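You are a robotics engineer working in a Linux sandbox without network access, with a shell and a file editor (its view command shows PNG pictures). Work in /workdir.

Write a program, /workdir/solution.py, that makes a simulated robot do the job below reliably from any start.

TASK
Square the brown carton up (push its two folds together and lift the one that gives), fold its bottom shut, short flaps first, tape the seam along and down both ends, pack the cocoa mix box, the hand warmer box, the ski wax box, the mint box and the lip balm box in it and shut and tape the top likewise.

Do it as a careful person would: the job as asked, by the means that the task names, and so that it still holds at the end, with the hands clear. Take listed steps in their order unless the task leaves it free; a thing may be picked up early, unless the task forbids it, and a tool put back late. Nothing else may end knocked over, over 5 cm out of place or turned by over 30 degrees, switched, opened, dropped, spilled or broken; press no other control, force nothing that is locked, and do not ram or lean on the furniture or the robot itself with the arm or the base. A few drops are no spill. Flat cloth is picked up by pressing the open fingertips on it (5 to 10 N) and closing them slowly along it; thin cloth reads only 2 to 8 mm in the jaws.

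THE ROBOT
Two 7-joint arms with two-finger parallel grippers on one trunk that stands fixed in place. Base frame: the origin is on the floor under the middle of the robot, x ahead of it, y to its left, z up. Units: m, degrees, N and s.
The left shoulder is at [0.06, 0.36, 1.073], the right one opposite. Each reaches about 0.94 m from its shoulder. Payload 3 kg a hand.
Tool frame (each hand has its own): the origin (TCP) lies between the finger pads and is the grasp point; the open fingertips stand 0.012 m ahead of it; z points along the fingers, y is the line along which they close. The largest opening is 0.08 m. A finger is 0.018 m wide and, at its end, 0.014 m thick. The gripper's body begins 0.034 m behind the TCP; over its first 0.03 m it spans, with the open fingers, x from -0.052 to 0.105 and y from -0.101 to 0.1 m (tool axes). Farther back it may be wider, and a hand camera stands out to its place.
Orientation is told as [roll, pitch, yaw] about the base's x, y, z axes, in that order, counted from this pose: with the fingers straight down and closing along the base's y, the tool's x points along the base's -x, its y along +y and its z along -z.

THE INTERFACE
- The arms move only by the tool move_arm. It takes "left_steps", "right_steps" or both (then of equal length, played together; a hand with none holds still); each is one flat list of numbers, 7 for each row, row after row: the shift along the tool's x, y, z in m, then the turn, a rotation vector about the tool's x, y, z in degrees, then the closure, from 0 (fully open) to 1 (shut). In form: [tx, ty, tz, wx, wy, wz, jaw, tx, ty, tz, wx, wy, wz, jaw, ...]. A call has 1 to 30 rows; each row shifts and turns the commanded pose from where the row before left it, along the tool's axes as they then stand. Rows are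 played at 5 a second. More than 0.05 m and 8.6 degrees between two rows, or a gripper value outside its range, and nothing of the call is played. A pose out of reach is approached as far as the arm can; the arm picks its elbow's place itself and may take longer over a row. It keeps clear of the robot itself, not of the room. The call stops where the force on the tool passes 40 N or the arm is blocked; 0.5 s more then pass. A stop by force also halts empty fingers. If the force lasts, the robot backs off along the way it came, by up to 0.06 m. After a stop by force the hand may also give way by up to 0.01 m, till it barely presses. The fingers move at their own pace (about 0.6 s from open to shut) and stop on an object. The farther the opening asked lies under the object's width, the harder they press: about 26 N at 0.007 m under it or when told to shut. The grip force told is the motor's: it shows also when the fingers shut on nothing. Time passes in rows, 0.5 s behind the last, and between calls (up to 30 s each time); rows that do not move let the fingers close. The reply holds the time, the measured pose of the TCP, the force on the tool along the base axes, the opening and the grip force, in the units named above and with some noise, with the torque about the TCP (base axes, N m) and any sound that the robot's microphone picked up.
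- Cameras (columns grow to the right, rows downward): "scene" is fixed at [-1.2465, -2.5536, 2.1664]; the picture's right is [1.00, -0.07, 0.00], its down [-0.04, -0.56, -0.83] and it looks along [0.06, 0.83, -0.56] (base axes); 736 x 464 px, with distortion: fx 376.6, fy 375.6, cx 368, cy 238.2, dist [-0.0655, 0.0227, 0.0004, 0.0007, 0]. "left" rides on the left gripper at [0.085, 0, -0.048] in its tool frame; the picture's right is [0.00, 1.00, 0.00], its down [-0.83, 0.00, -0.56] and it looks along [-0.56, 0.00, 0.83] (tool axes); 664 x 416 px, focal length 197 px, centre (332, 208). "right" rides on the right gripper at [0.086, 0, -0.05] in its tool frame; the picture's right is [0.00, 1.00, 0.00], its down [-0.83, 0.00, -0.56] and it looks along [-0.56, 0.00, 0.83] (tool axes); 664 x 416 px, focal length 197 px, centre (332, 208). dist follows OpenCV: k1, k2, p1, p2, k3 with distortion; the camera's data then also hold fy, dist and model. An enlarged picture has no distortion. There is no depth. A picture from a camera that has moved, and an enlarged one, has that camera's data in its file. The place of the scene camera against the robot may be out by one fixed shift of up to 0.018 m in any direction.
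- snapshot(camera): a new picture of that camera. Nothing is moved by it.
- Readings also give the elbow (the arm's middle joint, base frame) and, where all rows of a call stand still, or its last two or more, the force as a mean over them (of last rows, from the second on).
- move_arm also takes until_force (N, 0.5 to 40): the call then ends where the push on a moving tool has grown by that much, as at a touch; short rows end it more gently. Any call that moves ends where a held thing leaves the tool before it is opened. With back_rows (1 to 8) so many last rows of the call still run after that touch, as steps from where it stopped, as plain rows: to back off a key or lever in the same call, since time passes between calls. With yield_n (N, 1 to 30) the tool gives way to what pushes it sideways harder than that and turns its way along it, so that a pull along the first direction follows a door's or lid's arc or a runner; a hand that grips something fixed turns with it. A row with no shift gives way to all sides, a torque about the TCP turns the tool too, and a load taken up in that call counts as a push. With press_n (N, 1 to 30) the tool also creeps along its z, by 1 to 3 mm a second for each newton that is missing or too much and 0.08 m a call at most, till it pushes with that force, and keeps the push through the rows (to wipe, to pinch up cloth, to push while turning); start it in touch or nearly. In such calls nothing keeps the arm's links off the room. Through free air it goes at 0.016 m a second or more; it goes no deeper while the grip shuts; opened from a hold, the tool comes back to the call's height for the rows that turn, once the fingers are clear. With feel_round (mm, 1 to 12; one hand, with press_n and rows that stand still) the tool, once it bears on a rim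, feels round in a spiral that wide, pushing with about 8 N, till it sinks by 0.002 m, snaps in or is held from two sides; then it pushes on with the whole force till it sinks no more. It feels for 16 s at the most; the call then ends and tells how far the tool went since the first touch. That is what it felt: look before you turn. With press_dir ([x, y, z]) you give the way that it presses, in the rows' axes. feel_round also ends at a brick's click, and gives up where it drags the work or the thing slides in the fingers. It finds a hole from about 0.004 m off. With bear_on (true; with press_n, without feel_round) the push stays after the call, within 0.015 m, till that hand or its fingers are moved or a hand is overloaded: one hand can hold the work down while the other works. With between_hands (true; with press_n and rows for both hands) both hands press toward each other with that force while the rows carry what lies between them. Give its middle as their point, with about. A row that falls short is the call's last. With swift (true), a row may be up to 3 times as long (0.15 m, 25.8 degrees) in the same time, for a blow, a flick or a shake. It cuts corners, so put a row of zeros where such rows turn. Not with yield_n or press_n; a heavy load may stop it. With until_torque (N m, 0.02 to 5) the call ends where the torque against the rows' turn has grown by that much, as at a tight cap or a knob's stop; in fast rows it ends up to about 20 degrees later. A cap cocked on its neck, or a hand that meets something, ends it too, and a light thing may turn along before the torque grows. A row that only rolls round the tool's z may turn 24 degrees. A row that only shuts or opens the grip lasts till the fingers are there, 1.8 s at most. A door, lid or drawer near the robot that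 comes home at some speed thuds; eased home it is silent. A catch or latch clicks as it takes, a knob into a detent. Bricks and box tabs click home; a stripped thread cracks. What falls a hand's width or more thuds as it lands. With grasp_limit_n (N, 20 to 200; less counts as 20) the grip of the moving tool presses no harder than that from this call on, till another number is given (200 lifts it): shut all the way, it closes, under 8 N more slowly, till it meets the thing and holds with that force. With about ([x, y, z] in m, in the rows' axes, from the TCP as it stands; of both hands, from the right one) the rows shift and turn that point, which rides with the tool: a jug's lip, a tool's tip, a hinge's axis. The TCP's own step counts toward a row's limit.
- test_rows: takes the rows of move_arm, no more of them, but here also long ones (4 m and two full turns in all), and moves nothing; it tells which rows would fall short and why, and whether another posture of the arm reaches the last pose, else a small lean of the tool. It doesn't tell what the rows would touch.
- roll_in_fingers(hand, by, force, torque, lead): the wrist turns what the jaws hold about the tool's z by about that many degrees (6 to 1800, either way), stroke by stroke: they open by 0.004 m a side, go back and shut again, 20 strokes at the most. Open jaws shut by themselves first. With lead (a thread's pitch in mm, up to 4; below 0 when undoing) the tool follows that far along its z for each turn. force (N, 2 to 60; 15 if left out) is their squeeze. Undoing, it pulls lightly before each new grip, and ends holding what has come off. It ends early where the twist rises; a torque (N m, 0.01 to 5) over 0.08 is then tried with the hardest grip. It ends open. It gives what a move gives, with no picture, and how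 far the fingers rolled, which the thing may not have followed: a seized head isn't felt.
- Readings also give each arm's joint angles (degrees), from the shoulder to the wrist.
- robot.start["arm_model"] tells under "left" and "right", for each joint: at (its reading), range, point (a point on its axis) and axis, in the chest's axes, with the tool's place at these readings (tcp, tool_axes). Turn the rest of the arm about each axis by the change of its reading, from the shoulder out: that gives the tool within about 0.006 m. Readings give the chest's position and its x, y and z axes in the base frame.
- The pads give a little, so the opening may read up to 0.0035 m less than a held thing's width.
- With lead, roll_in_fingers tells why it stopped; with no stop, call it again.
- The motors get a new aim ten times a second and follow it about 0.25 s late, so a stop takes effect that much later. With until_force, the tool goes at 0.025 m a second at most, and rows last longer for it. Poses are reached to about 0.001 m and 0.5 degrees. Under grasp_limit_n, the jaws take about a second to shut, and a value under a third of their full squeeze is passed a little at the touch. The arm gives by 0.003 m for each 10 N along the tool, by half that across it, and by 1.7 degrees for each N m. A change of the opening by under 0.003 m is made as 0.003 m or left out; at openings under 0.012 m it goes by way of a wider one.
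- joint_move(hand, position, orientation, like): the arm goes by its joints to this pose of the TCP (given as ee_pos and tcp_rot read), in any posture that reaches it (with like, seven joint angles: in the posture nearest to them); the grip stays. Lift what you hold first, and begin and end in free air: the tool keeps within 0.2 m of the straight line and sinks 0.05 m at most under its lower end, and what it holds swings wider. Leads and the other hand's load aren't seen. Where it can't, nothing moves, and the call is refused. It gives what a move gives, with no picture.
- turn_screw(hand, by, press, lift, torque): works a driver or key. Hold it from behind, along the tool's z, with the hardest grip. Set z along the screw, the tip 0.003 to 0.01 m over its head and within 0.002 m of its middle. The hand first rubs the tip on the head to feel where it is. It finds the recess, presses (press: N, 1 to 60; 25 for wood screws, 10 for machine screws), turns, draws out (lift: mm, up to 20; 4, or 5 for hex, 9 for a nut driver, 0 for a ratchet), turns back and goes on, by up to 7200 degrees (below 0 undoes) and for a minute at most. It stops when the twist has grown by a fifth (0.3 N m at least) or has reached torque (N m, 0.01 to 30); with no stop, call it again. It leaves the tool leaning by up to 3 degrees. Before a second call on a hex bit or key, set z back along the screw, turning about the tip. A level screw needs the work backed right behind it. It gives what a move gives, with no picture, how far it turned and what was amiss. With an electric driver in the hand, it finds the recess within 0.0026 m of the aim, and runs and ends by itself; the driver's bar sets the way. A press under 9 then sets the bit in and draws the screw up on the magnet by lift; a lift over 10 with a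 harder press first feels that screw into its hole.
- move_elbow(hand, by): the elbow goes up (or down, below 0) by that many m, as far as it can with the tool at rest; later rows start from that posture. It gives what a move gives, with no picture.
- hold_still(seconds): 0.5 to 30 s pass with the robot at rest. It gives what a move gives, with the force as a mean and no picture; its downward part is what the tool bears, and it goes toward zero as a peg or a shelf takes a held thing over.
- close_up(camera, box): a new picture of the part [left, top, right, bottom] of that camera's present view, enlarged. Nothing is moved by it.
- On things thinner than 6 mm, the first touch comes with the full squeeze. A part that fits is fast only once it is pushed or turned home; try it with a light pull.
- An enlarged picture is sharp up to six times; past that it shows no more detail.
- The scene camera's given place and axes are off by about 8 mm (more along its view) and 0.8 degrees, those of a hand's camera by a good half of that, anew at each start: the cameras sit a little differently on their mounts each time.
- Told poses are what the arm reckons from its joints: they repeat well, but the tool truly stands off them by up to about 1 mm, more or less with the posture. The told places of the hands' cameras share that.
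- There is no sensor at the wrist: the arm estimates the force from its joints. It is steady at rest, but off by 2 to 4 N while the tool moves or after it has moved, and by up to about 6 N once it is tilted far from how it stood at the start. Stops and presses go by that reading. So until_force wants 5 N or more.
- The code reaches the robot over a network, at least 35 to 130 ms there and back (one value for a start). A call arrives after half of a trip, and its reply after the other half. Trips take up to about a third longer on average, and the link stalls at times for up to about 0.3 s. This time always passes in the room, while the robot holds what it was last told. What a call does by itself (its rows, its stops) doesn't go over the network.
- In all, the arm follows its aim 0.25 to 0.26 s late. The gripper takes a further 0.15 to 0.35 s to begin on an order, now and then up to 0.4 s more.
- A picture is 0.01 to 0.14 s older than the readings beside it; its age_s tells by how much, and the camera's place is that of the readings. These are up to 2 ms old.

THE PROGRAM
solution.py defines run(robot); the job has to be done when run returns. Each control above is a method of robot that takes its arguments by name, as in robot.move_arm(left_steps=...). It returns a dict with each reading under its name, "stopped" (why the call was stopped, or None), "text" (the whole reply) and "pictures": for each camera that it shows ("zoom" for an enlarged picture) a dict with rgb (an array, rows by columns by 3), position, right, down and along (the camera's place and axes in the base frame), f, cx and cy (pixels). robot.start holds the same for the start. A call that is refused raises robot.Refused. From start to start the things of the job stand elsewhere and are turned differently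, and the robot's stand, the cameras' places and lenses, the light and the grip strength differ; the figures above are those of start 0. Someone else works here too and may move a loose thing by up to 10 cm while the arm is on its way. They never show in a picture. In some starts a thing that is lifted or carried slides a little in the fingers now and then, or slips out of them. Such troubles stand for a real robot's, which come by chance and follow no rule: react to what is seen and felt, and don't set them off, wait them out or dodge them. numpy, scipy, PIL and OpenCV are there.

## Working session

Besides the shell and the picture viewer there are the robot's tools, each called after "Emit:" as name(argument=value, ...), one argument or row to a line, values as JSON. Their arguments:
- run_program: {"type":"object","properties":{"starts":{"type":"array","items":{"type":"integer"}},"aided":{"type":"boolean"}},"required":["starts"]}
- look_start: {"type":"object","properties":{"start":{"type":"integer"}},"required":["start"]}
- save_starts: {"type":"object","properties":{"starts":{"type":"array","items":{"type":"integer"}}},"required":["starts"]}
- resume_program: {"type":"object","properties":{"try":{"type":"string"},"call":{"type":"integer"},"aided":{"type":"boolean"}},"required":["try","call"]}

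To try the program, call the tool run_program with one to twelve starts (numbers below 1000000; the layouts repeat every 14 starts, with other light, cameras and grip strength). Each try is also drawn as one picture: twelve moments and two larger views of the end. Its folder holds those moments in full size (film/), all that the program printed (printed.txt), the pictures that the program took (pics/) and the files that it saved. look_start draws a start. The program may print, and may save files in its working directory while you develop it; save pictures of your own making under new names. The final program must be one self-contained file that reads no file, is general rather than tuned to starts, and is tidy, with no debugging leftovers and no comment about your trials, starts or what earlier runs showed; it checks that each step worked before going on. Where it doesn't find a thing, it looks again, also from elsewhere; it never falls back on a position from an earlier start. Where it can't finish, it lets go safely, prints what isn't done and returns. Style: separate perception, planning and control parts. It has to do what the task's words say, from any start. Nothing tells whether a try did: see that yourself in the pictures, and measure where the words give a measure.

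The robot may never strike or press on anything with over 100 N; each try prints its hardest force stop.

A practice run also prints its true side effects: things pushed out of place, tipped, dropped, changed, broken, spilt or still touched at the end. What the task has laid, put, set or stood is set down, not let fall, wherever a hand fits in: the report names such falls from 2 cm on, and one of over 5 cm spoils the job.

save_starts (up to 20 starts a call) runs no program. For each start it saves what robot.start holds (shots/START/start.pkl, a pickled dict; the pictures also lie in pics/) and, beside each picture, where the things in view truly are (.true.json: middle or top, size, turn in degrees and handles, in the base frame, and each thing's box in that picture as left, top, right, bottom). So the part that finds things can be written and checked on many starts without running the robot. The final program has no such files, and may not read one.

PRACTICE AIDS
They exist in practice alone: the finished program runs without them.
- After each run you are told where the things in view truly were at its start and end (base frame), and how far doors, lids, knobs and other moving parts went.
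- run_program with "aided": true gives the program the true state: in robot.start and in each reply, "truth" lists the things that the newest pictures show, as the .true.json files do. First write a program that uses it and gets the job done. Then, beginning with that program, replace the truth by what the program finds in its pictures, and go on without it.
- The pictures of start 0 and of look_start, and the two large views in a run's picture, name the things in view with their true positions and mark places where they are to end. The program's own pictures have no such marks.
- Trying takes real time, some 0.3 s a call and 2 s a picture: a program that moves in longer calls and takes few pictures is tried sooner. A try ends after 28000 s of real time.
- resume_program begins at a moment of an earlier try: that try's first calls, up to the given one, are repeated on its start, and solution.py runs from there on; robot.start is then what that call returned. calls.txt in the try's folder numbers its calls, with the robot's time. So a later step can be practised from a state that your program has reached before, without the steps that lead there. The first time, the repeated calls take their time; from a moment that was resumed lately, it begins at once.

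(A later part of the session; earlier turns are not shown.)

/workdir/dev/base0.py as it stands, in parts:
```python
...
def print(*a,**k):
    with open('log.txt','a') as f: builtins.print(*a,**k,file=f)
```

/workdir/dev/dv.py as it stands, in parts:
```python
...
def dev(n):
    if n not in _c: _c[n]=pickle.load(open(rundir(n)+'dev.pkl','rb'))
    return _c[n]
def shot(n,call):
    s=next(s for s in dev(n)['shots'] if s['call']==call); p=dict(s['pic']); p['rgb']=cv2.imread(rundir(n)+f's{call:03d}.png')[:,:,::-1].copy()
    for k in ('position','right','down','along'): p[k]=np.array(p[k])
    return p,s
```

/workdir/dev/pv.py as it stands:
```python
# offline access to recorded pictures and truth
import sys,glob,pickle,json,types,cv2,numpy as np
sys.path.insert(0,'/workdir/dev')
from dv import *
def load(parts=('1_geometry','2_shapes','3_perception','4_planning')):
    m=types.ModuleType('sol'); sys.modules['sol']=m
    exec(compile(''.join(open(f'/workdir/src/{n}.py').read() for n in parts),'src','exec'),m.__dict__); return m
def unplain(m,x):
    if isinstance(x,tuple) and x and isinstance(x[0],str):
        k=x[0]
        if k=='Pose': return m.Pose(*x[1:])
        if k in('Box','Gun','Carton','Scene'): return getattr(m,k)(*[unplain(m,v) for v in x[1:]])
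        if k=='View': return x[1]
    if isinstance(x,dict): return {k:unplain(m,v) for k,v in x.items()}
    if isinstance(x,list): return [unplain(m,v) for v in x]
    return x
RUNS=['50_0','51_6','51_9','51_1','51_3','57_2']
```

```bash
cd /workdir && cat dev/dv.py dev/m.py dev/truth.py dev/ed.py; ls runs | tail -30; python3 - <<'E'
import sys; sys.path.insert(0,'dev')
from pv import *
D=dev('51_6')
for k,v,a,o,t in D['cases']: print(k,[x[1] for x in v],end=' | ')
print(); print({k:v[0] for k,v in D['states'].items()})
E
```

```text
import sys,glob,pickle,cv2,numpy as np
sys.path.insert(0,'/workdir')
np.set_printoptions(suppress=True,precision=4,linewidth=200)
def rundir(n):
    a=str(n).split('_'); return glob.glob(f'/workdir/runs/{int(a[0]):03d}_'+('start'+a[1] if len(a)>1 else '*')+'/')[0]
_c={}
def dev(n):
    if n not in _c: _c[n]=pickle.load(open(rundir(n)+'dev.pkl','rb'))
    return _c[n]
def shot(n,call):
    s=next(s for s in dev(n)['shots'] if s['call']==call); p=dict(s['pic']); p['rgb']=cv2.imread(rundir(n)+f's{call:03d}.png')[:,:,::-1].copy()
    for k in ('position','right','down','along'): p[k]=np.array(p[k])
    return p,s
import sys,cv2,numpy as np,os
# montage: m.py out cols [scale] files...   (hand pictures are turned by 180 if name ends with @)
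out=sys.argv[1]; cols=int(sys.argv[2]); sc=float(sys.argv[3]); ims=[]
for f in sys.argv[4:]:
    fl=f.endswith('@'); f=f.rstrip('@')
    im=cv2.imread(f)
    if im is None: continue
    if fl: im=im[::-1,::-1].copy()
    im=cv2.resize(im,None,fx=sc,fy=sc,interpolation=cv2.INTER_AREA if sc<1 else cv2.INTER_CUBIC)
    cv2.putText(im,os.path.basename(f)[:-4],(3,14),0,0.5,(0,0,0),3); cv2.putText(im,os.path.basename(f)[:-4],(3,14),0,0.5,(0,255,255),1); ims.append(im)
h=max(i.shape[0] for i in ims); w=max(i.shape[1] for i in ims)
rows=(len(ims)+cols-1)//cols
M=np.zeros((rows*h,cols*w,3),np.uint8)
for k,i in enumerate(ims): M[k//cols*h:k//cols*h+i.shape[0],k%cols*w:k%cols*w+i.shape[1]]=i
cv2.imwrite(out,M); print(M.shape)
import json,glob,pickle,numpy as np
def truth(n):
    T={}
    for f in glob.glob(f'/workdir/shots/{n}/pics/*.true.json'):
        d=json.load(open(f)); d=d if isinstance(d,list) else d.get('things',d)
        for t in d: T[t['name']]=t
    return T
def start(n): return pickle.load(open(f'/workdir/shots/{n}/start.pkl','rb'))
def sub(f,a,b):
    s=open(f).read(); assert s.count(a)==1,(f,a,s.count(a)); open(f,'w').write(s.replace(a,b))
def between(f,a,b,new):
    s=open(f).read(); i=s.index(a); j=s.index(b,i); open(f,'w').write(s[:i]+new+s[j:])
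G,S,V,P,C,J=['/workdir/src/'+n+'.py' for n in ('1_geometry','2_shapes','3_perception','4_planning','5_control','6_job')]
040_start5
041_start5
042_start5
043_start5
044_start5
045_start5
046_start5
047_start5
048_start5
049_start5
050_start0
050_start6
050_start9
051_start1
051_start3
051_start6
051_start9
052_start3
053_start3
054_start3
055_start3
056_start1
056_start2
056_start3
056_start9
057_start1
057_start2
057_start3
057_start9
058_start2
things [2, 3] | things [2, 3, 5, 6, 8, 9, 11, 12] | box [19] | box [24] | box [26] | held [33] | box [37] | box [39] | held [46] | box [50] | there [52, 53] | carton [64, 65] | there [67, 68] | carton [78, 79] | there [81, 82] | carton [89, 90] | there [92, 93] | carton [100, 101] | there [104] | carton [117, 118] | there [121] | carton [125, 126] | gun [128] | held [138] | held [174] | gun [179] | carton [181, 182] | there [190, 191] | carton [201, 202] | there [204, 205] | carton [215, 216] | there [218, 219] | carton [226, 227] | box [230] | held [239] | there [238] | box [245] | box [247] | held [255] | there [254] | box [261] | box [263] | held [272] | there [271] | box [278] | box [281] | held [290] | there [289] | box [296] | box [298] | held [306] | there [305] | box [312] | there [315, 316] | carton [323, 324] | there [327] | carton [340, 341] | there [344] | carton [348, 349] | gun [351] | held [361] | held [396] | gun [401] | carton [403, 404] | carton [414, 415] | gun [416, 417] | there [420] | carton [424, 425] | gun [427] | held [437] | held [473] | gun [478] | carton [480, 481] | carton [491, 492] | gun [493, 494] | there [497] | carton [501, 502] | gun [504] | held [514] | held [549] | gun [554] | carton [556, 557] | carton [567, 568] | gun [569, 570] | there [573] | carton [577, 578] | gun [580] | held [590] | held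 [624] | gun [629] | carton [631, 632] | carton [642, 643] | gun [644, 645] | 
{0: 'find the things', 16: 'make room for the carton', 50: 'square the carton up', 65: 'stand the carton bottom up', 79: 'spread the long bottom flaps', 90: 'fold the short bottom flaps', 101: 'fold the long bottom flaps', 118: 'tape the bottom', 188: 'tip the carton on its end', 202: 'stand the carton upright', 216: 'spread the long top flaps', 227: 'pack the cocoa mix box', 245: 'pack the hand warmer box', 261: 'pack the ski wax box', 278: 'pack the mint box', 296: 'pack the lip balm box', 312: 'fold the short top flaps', 324: 'fold the long top flaps', 341: 'tape the top', 417: 'tape the top', 494: 'tape the top', 570: 'tape the top'}
```

```bash
cd /workdir && R=runs/051_start6; python3 dev/m.py v/a.png 3 0.9 $(for c in 002 003 005 006 008 009 011 012; do echo $R/s$c.png@; done)
```

```text
(1122, 1794, 3)
```

View /workdir/v/a.png

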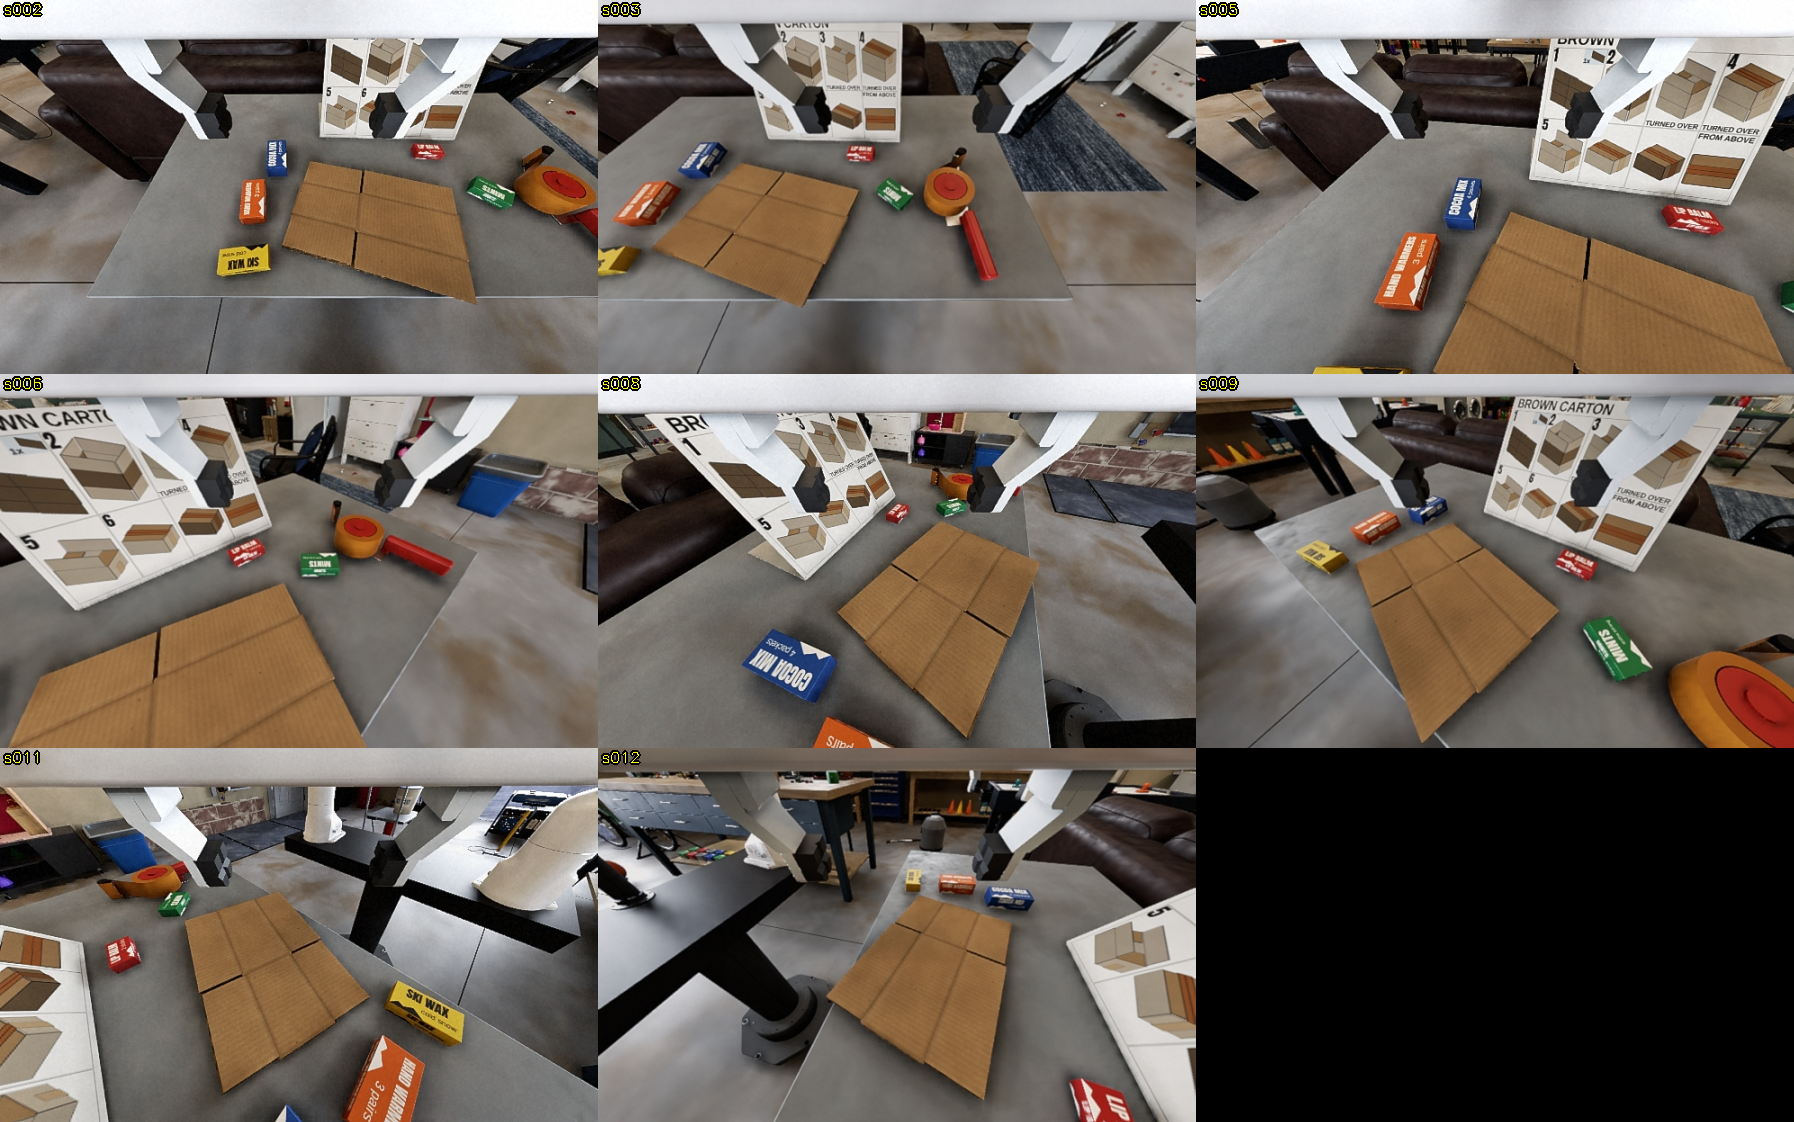

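```bash
cd /workdir && R=runs/051_start6; python3 dev/m.py v/a.png 4 0.7 $(for c in 052 053 064 065 067 068 078 079 081 082 089 090 092 093 100 101 104 117 118 121 125 126 128 138 181 182 190 191; do echo $R/s$c.png@; done)
```

```text
(2037, 1860, 3)
```

View /workdir/v/a.png

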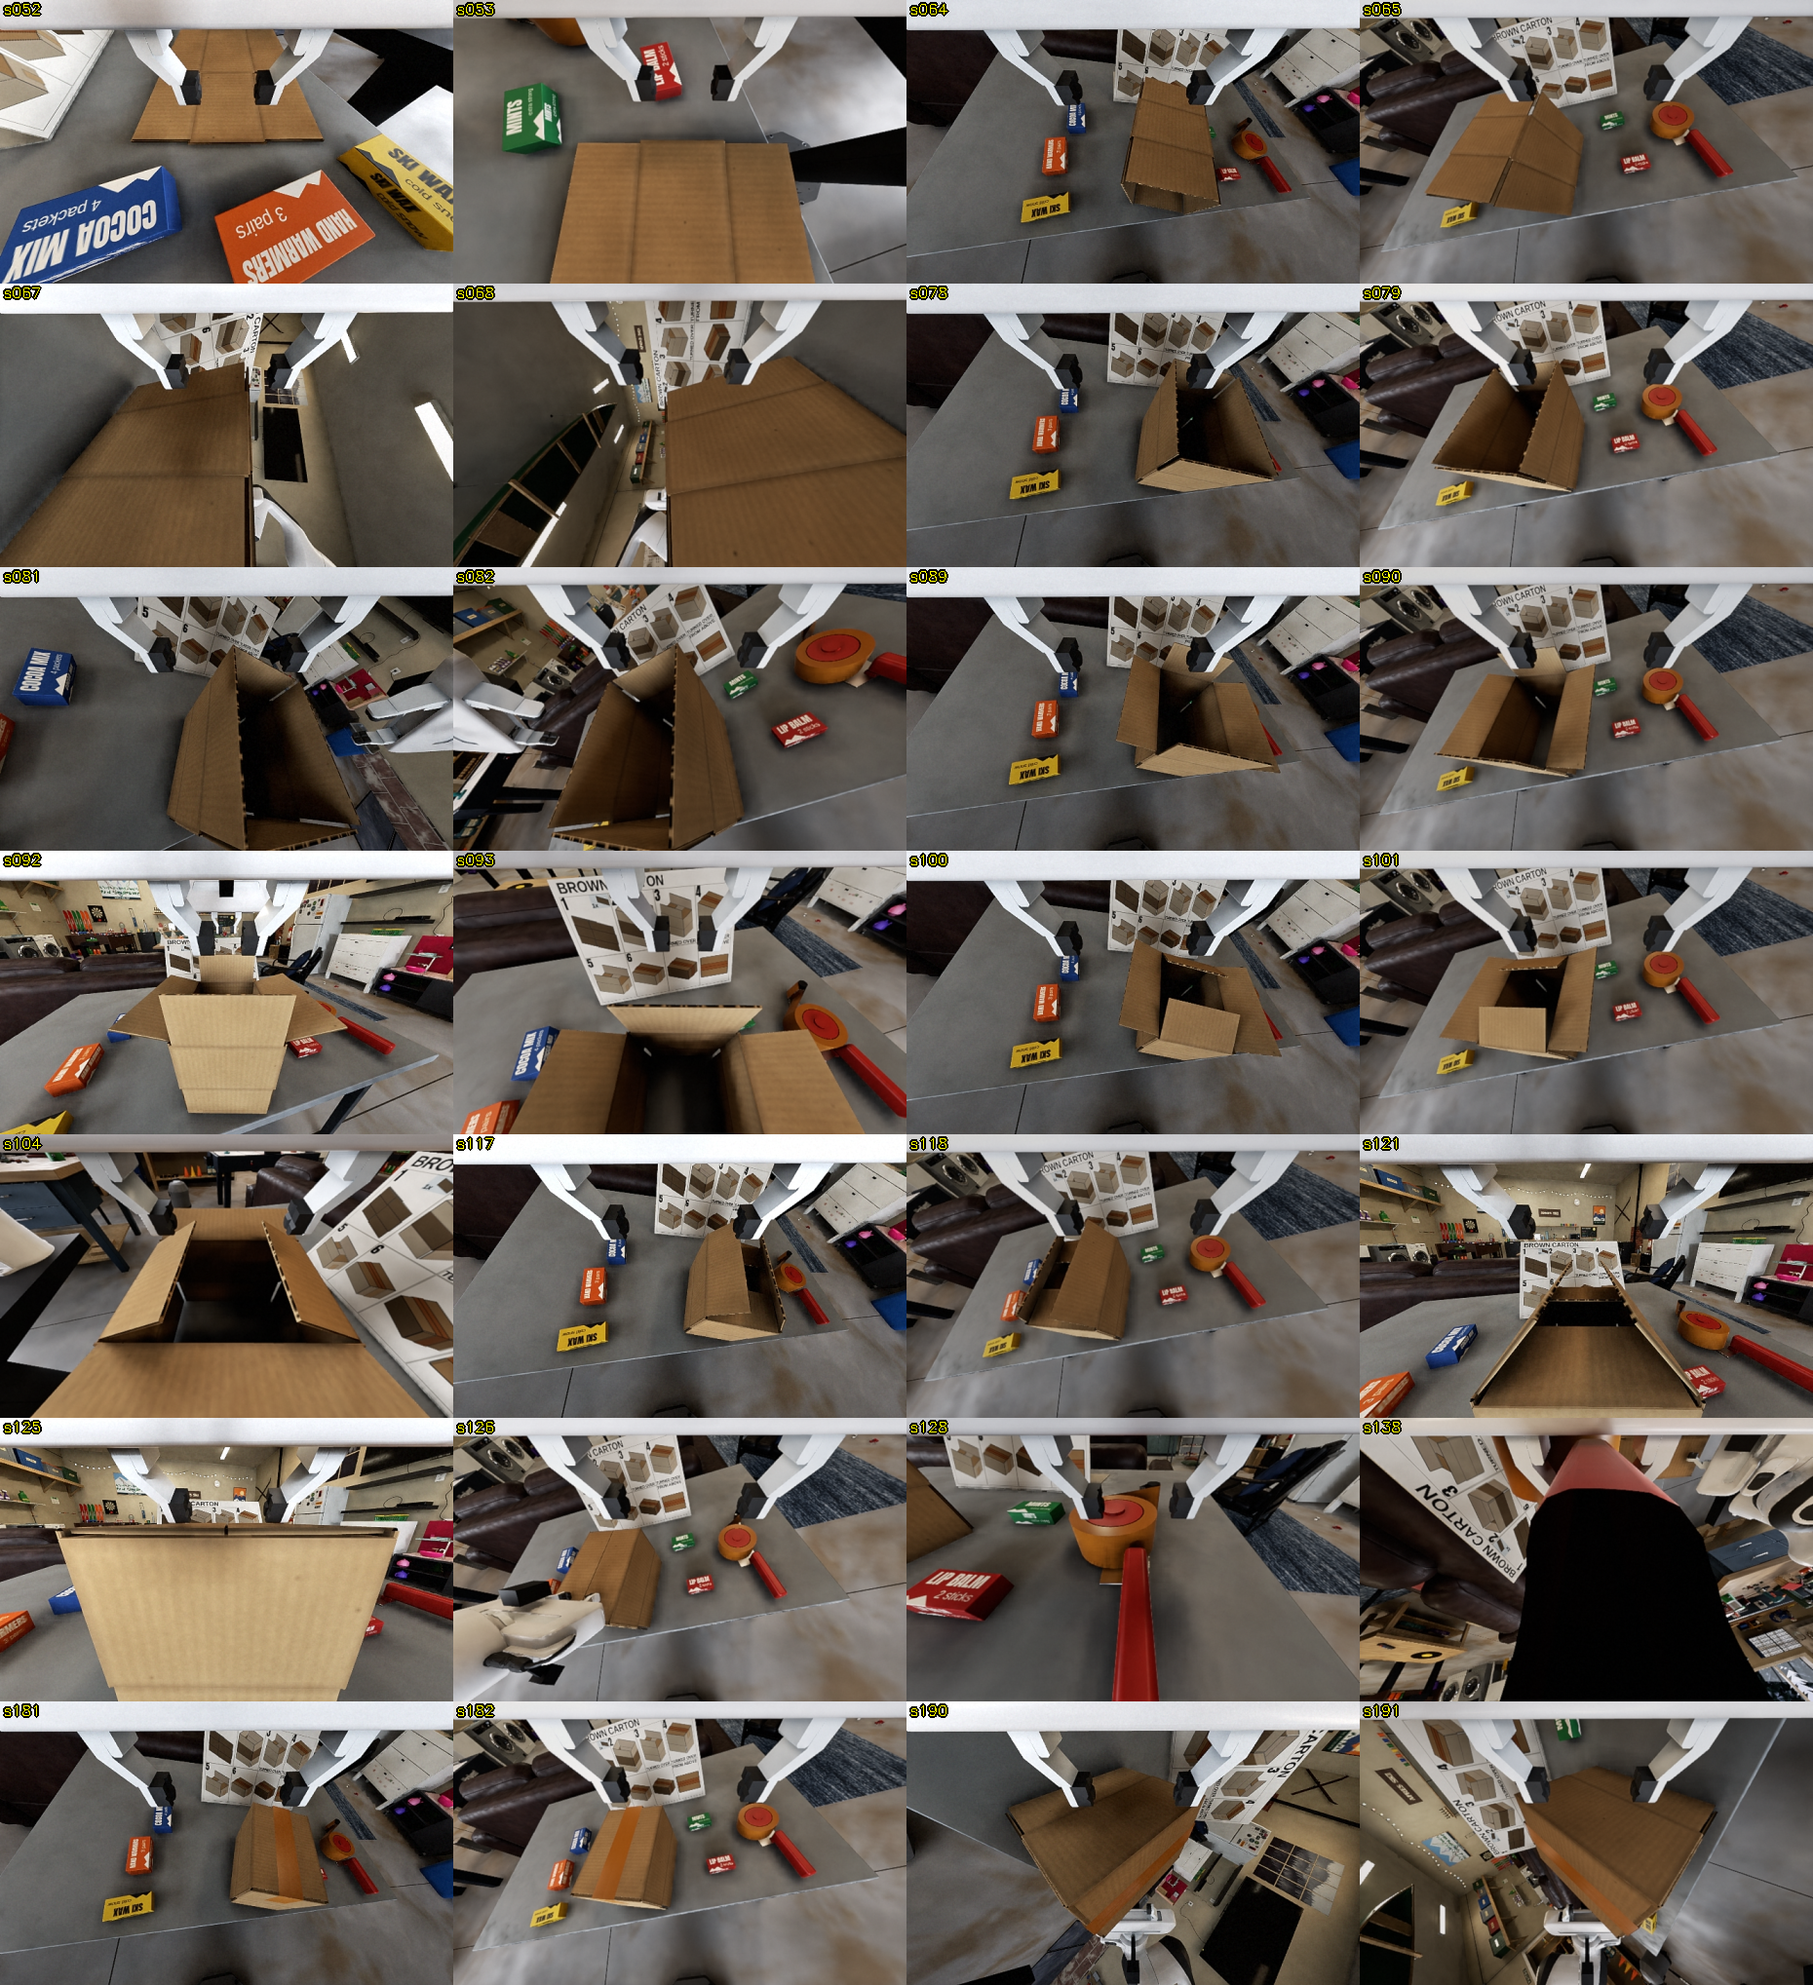

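```bash
cd /workdir && R=runs/051_start6; python3 dev/m.py v/a.png 4 0.7 $(for c in 019 024 033 037 230 238 239 245 247 254 255 261 263 271 272 278 289 290 296 305 306 312 315 316; do echo $R/s$c.png@; done)
```

```text
(1746, 1860, 3)
```

View /workdir/v/a.png

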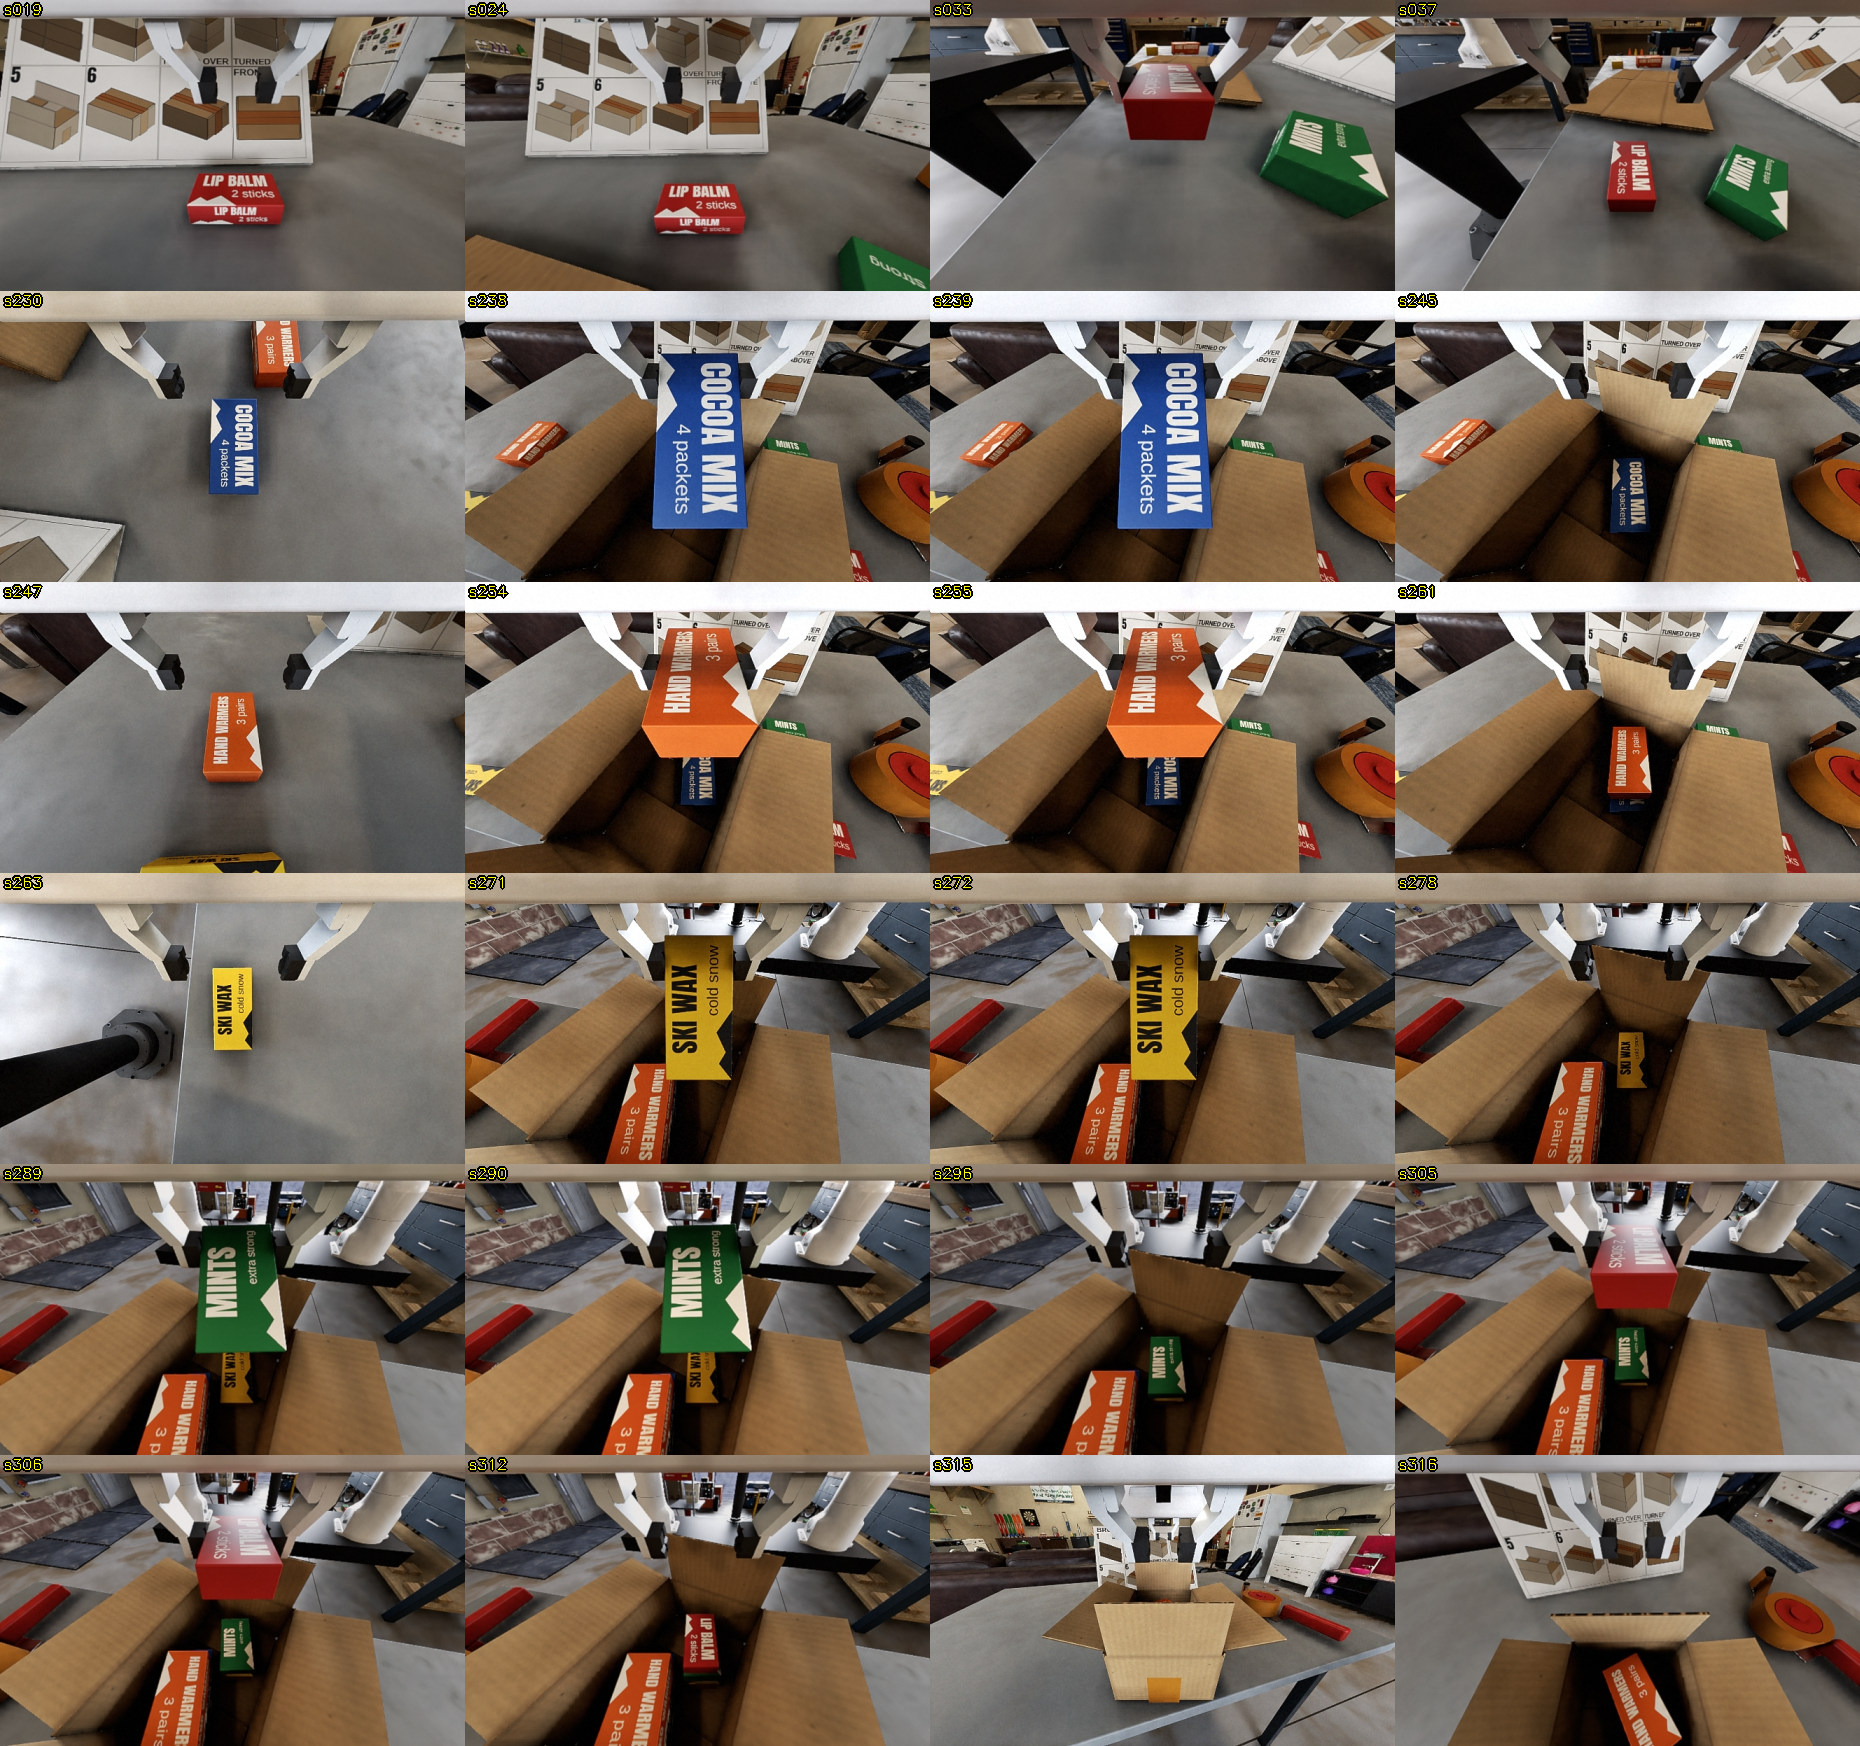

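```bash
cd /workdir && mkdir -p bak/src_ctx8 && cp src/*.py bak/src_ctx8/ && python3 - <<'E'
import sys; sys.path.insert(0,'dev')
from pv import *
for r in RUNS+['57_3','57_9']:
    D=dev(r)
    for h in ('left','right'):
        G=[]
        for s in D['shots']:
            if s['hand']!=h: continue
            p,_=shot(r,s['call']); im=p['rgb'][:360].reshape(-1,3).astype(float); mx,mn=im.max(1),im.min(1)
            k=(mx>50)&(mx<230)&((mx-mn)<0.22*mx)
            if k.mean()>0.2: G.append(np.median(im[k]/im[k].mean(1,keepdims=True),0))
        G=np.array(G); print(r,h,len(G),G.mean(0).round(3),G.std(0).round(3),G[0].round(3),p['f'],p['cx'],p['cy'])
print(s['reading'].keys()); print(s['pic'].keys())
E
```

```text
50_0 left 36 [1.065 1.015 0.919] [0.004 0.003 0.005] [1.067 1.013 0.919] 197.0 332.0 208.0
50_0 right 30 [1.004 1.035 0.959] [0.007 0.004 0.01 ] [0.998 1.033 0.967] 197.0 332.0 208.0
51_6 left 62 [1.029 1.003 0.968] [0.009 0.002 0.01 ] [1.029 1.    0.969] 197.0 332.0 208.0
51_6 right 82 [1.042 1.001 0.957] [0.012 0.002 0.014] [1.04 1.   0.96] 197.0 332.0 208.0
51_9 left 51 [0.976 1.009 1.015] [0.011 0.003 0.013] [0.973 1.006 1.019] 197.0 332.0 208.0
51_9 right 46 [1.011 1.012 0.975] [0.006 0.003 0.007] [1.007 1.011 0.981] 197.0 332.0 208.0
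51_1 left 29 [1.078 1.032 0.889] [0.006 0.003 0.003] [1.081 1.031 0.888] 197.0 332.0 208.0
51_1 right 34 [1.01  1.033 0.957] [0.007 0.003 0.004] [1.011 1.032 0.959] 197.0 332.0 208.0
51_3 left 45 [1.029 1.002 0.968] [0.007 0.002 0.008] [1.026 1.    0.971] 197.0 332.0 208.0
51_3 right 60 [1.003 1.014 0.981] [0.009 0.004 0.012] [0.995 1.012 0.993] 197.0 332.0 208.0
57_2 left 36 [1.001 0.998 1.   ] [0.003 0.002 0.004] [1.003 0.997 0.998] 197.0 332.0 208.0
57_2 right 39 [1.036 1.005 0.957] [0.003 0.002 0.003] [1.033 1.004 0.96 ] 197.0 332.0 208.0
57_3 left 30 [1.026 1.001 0.971] [0.004 0.002 0.005] [1.026 1.    0.971] 197.0 332.0 208.0
57_3 right 41 [1.001 1.013 0.986] [0.009 0.003 0.011] [0.995 1.012 0.993] 197.0 332.0 208.0
57_9 left 39 [0.974 1.008 1.017] [0.008 0.003 0.01 ] [0.973 1.006 1.019] 197.0 332.0 208.0
57_9 right 39 [1.012 1.011 0.975] [0.006 0.003 0.007] [1.007 1.011 0.981] 197.0 332.0 208.0
dict_keys(['stopped', 'time', 'left_ee_pos', 'left_tcp_rot', 'left_force', 'left_ft_torque', 'left_grip_width', 'left_grasp_force', 'left_joint angles', 'left_elbow', 'right_ee_pos', 'right_tcp_rot', 'right_force', 'right_ft_torque', 'right_grip_width', 'right_grasp_force', 'right_joint angles', 'right_elbow', 'chest position', 'chest axes', "left joints allow a turn about the tool's z of", "right joints allow a turn about the tool's z of", 'stopped in row 7 (left hand)', 'left_mean force', 'right_mean force', 'stopped in row 15 (left hand)', 'stopped in row 5 (left hand)', 'stopped in row 2 (right hand)', 'stops so far', 'stopped in row 7 (right hand)', 'stopped in row 29 (right hand)', 'stopped in row 30 (right hand)'])
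dict_keys(['position', 'right', 'down', 'along', 'f', 'cx', 'cy', 'age_s'])
```

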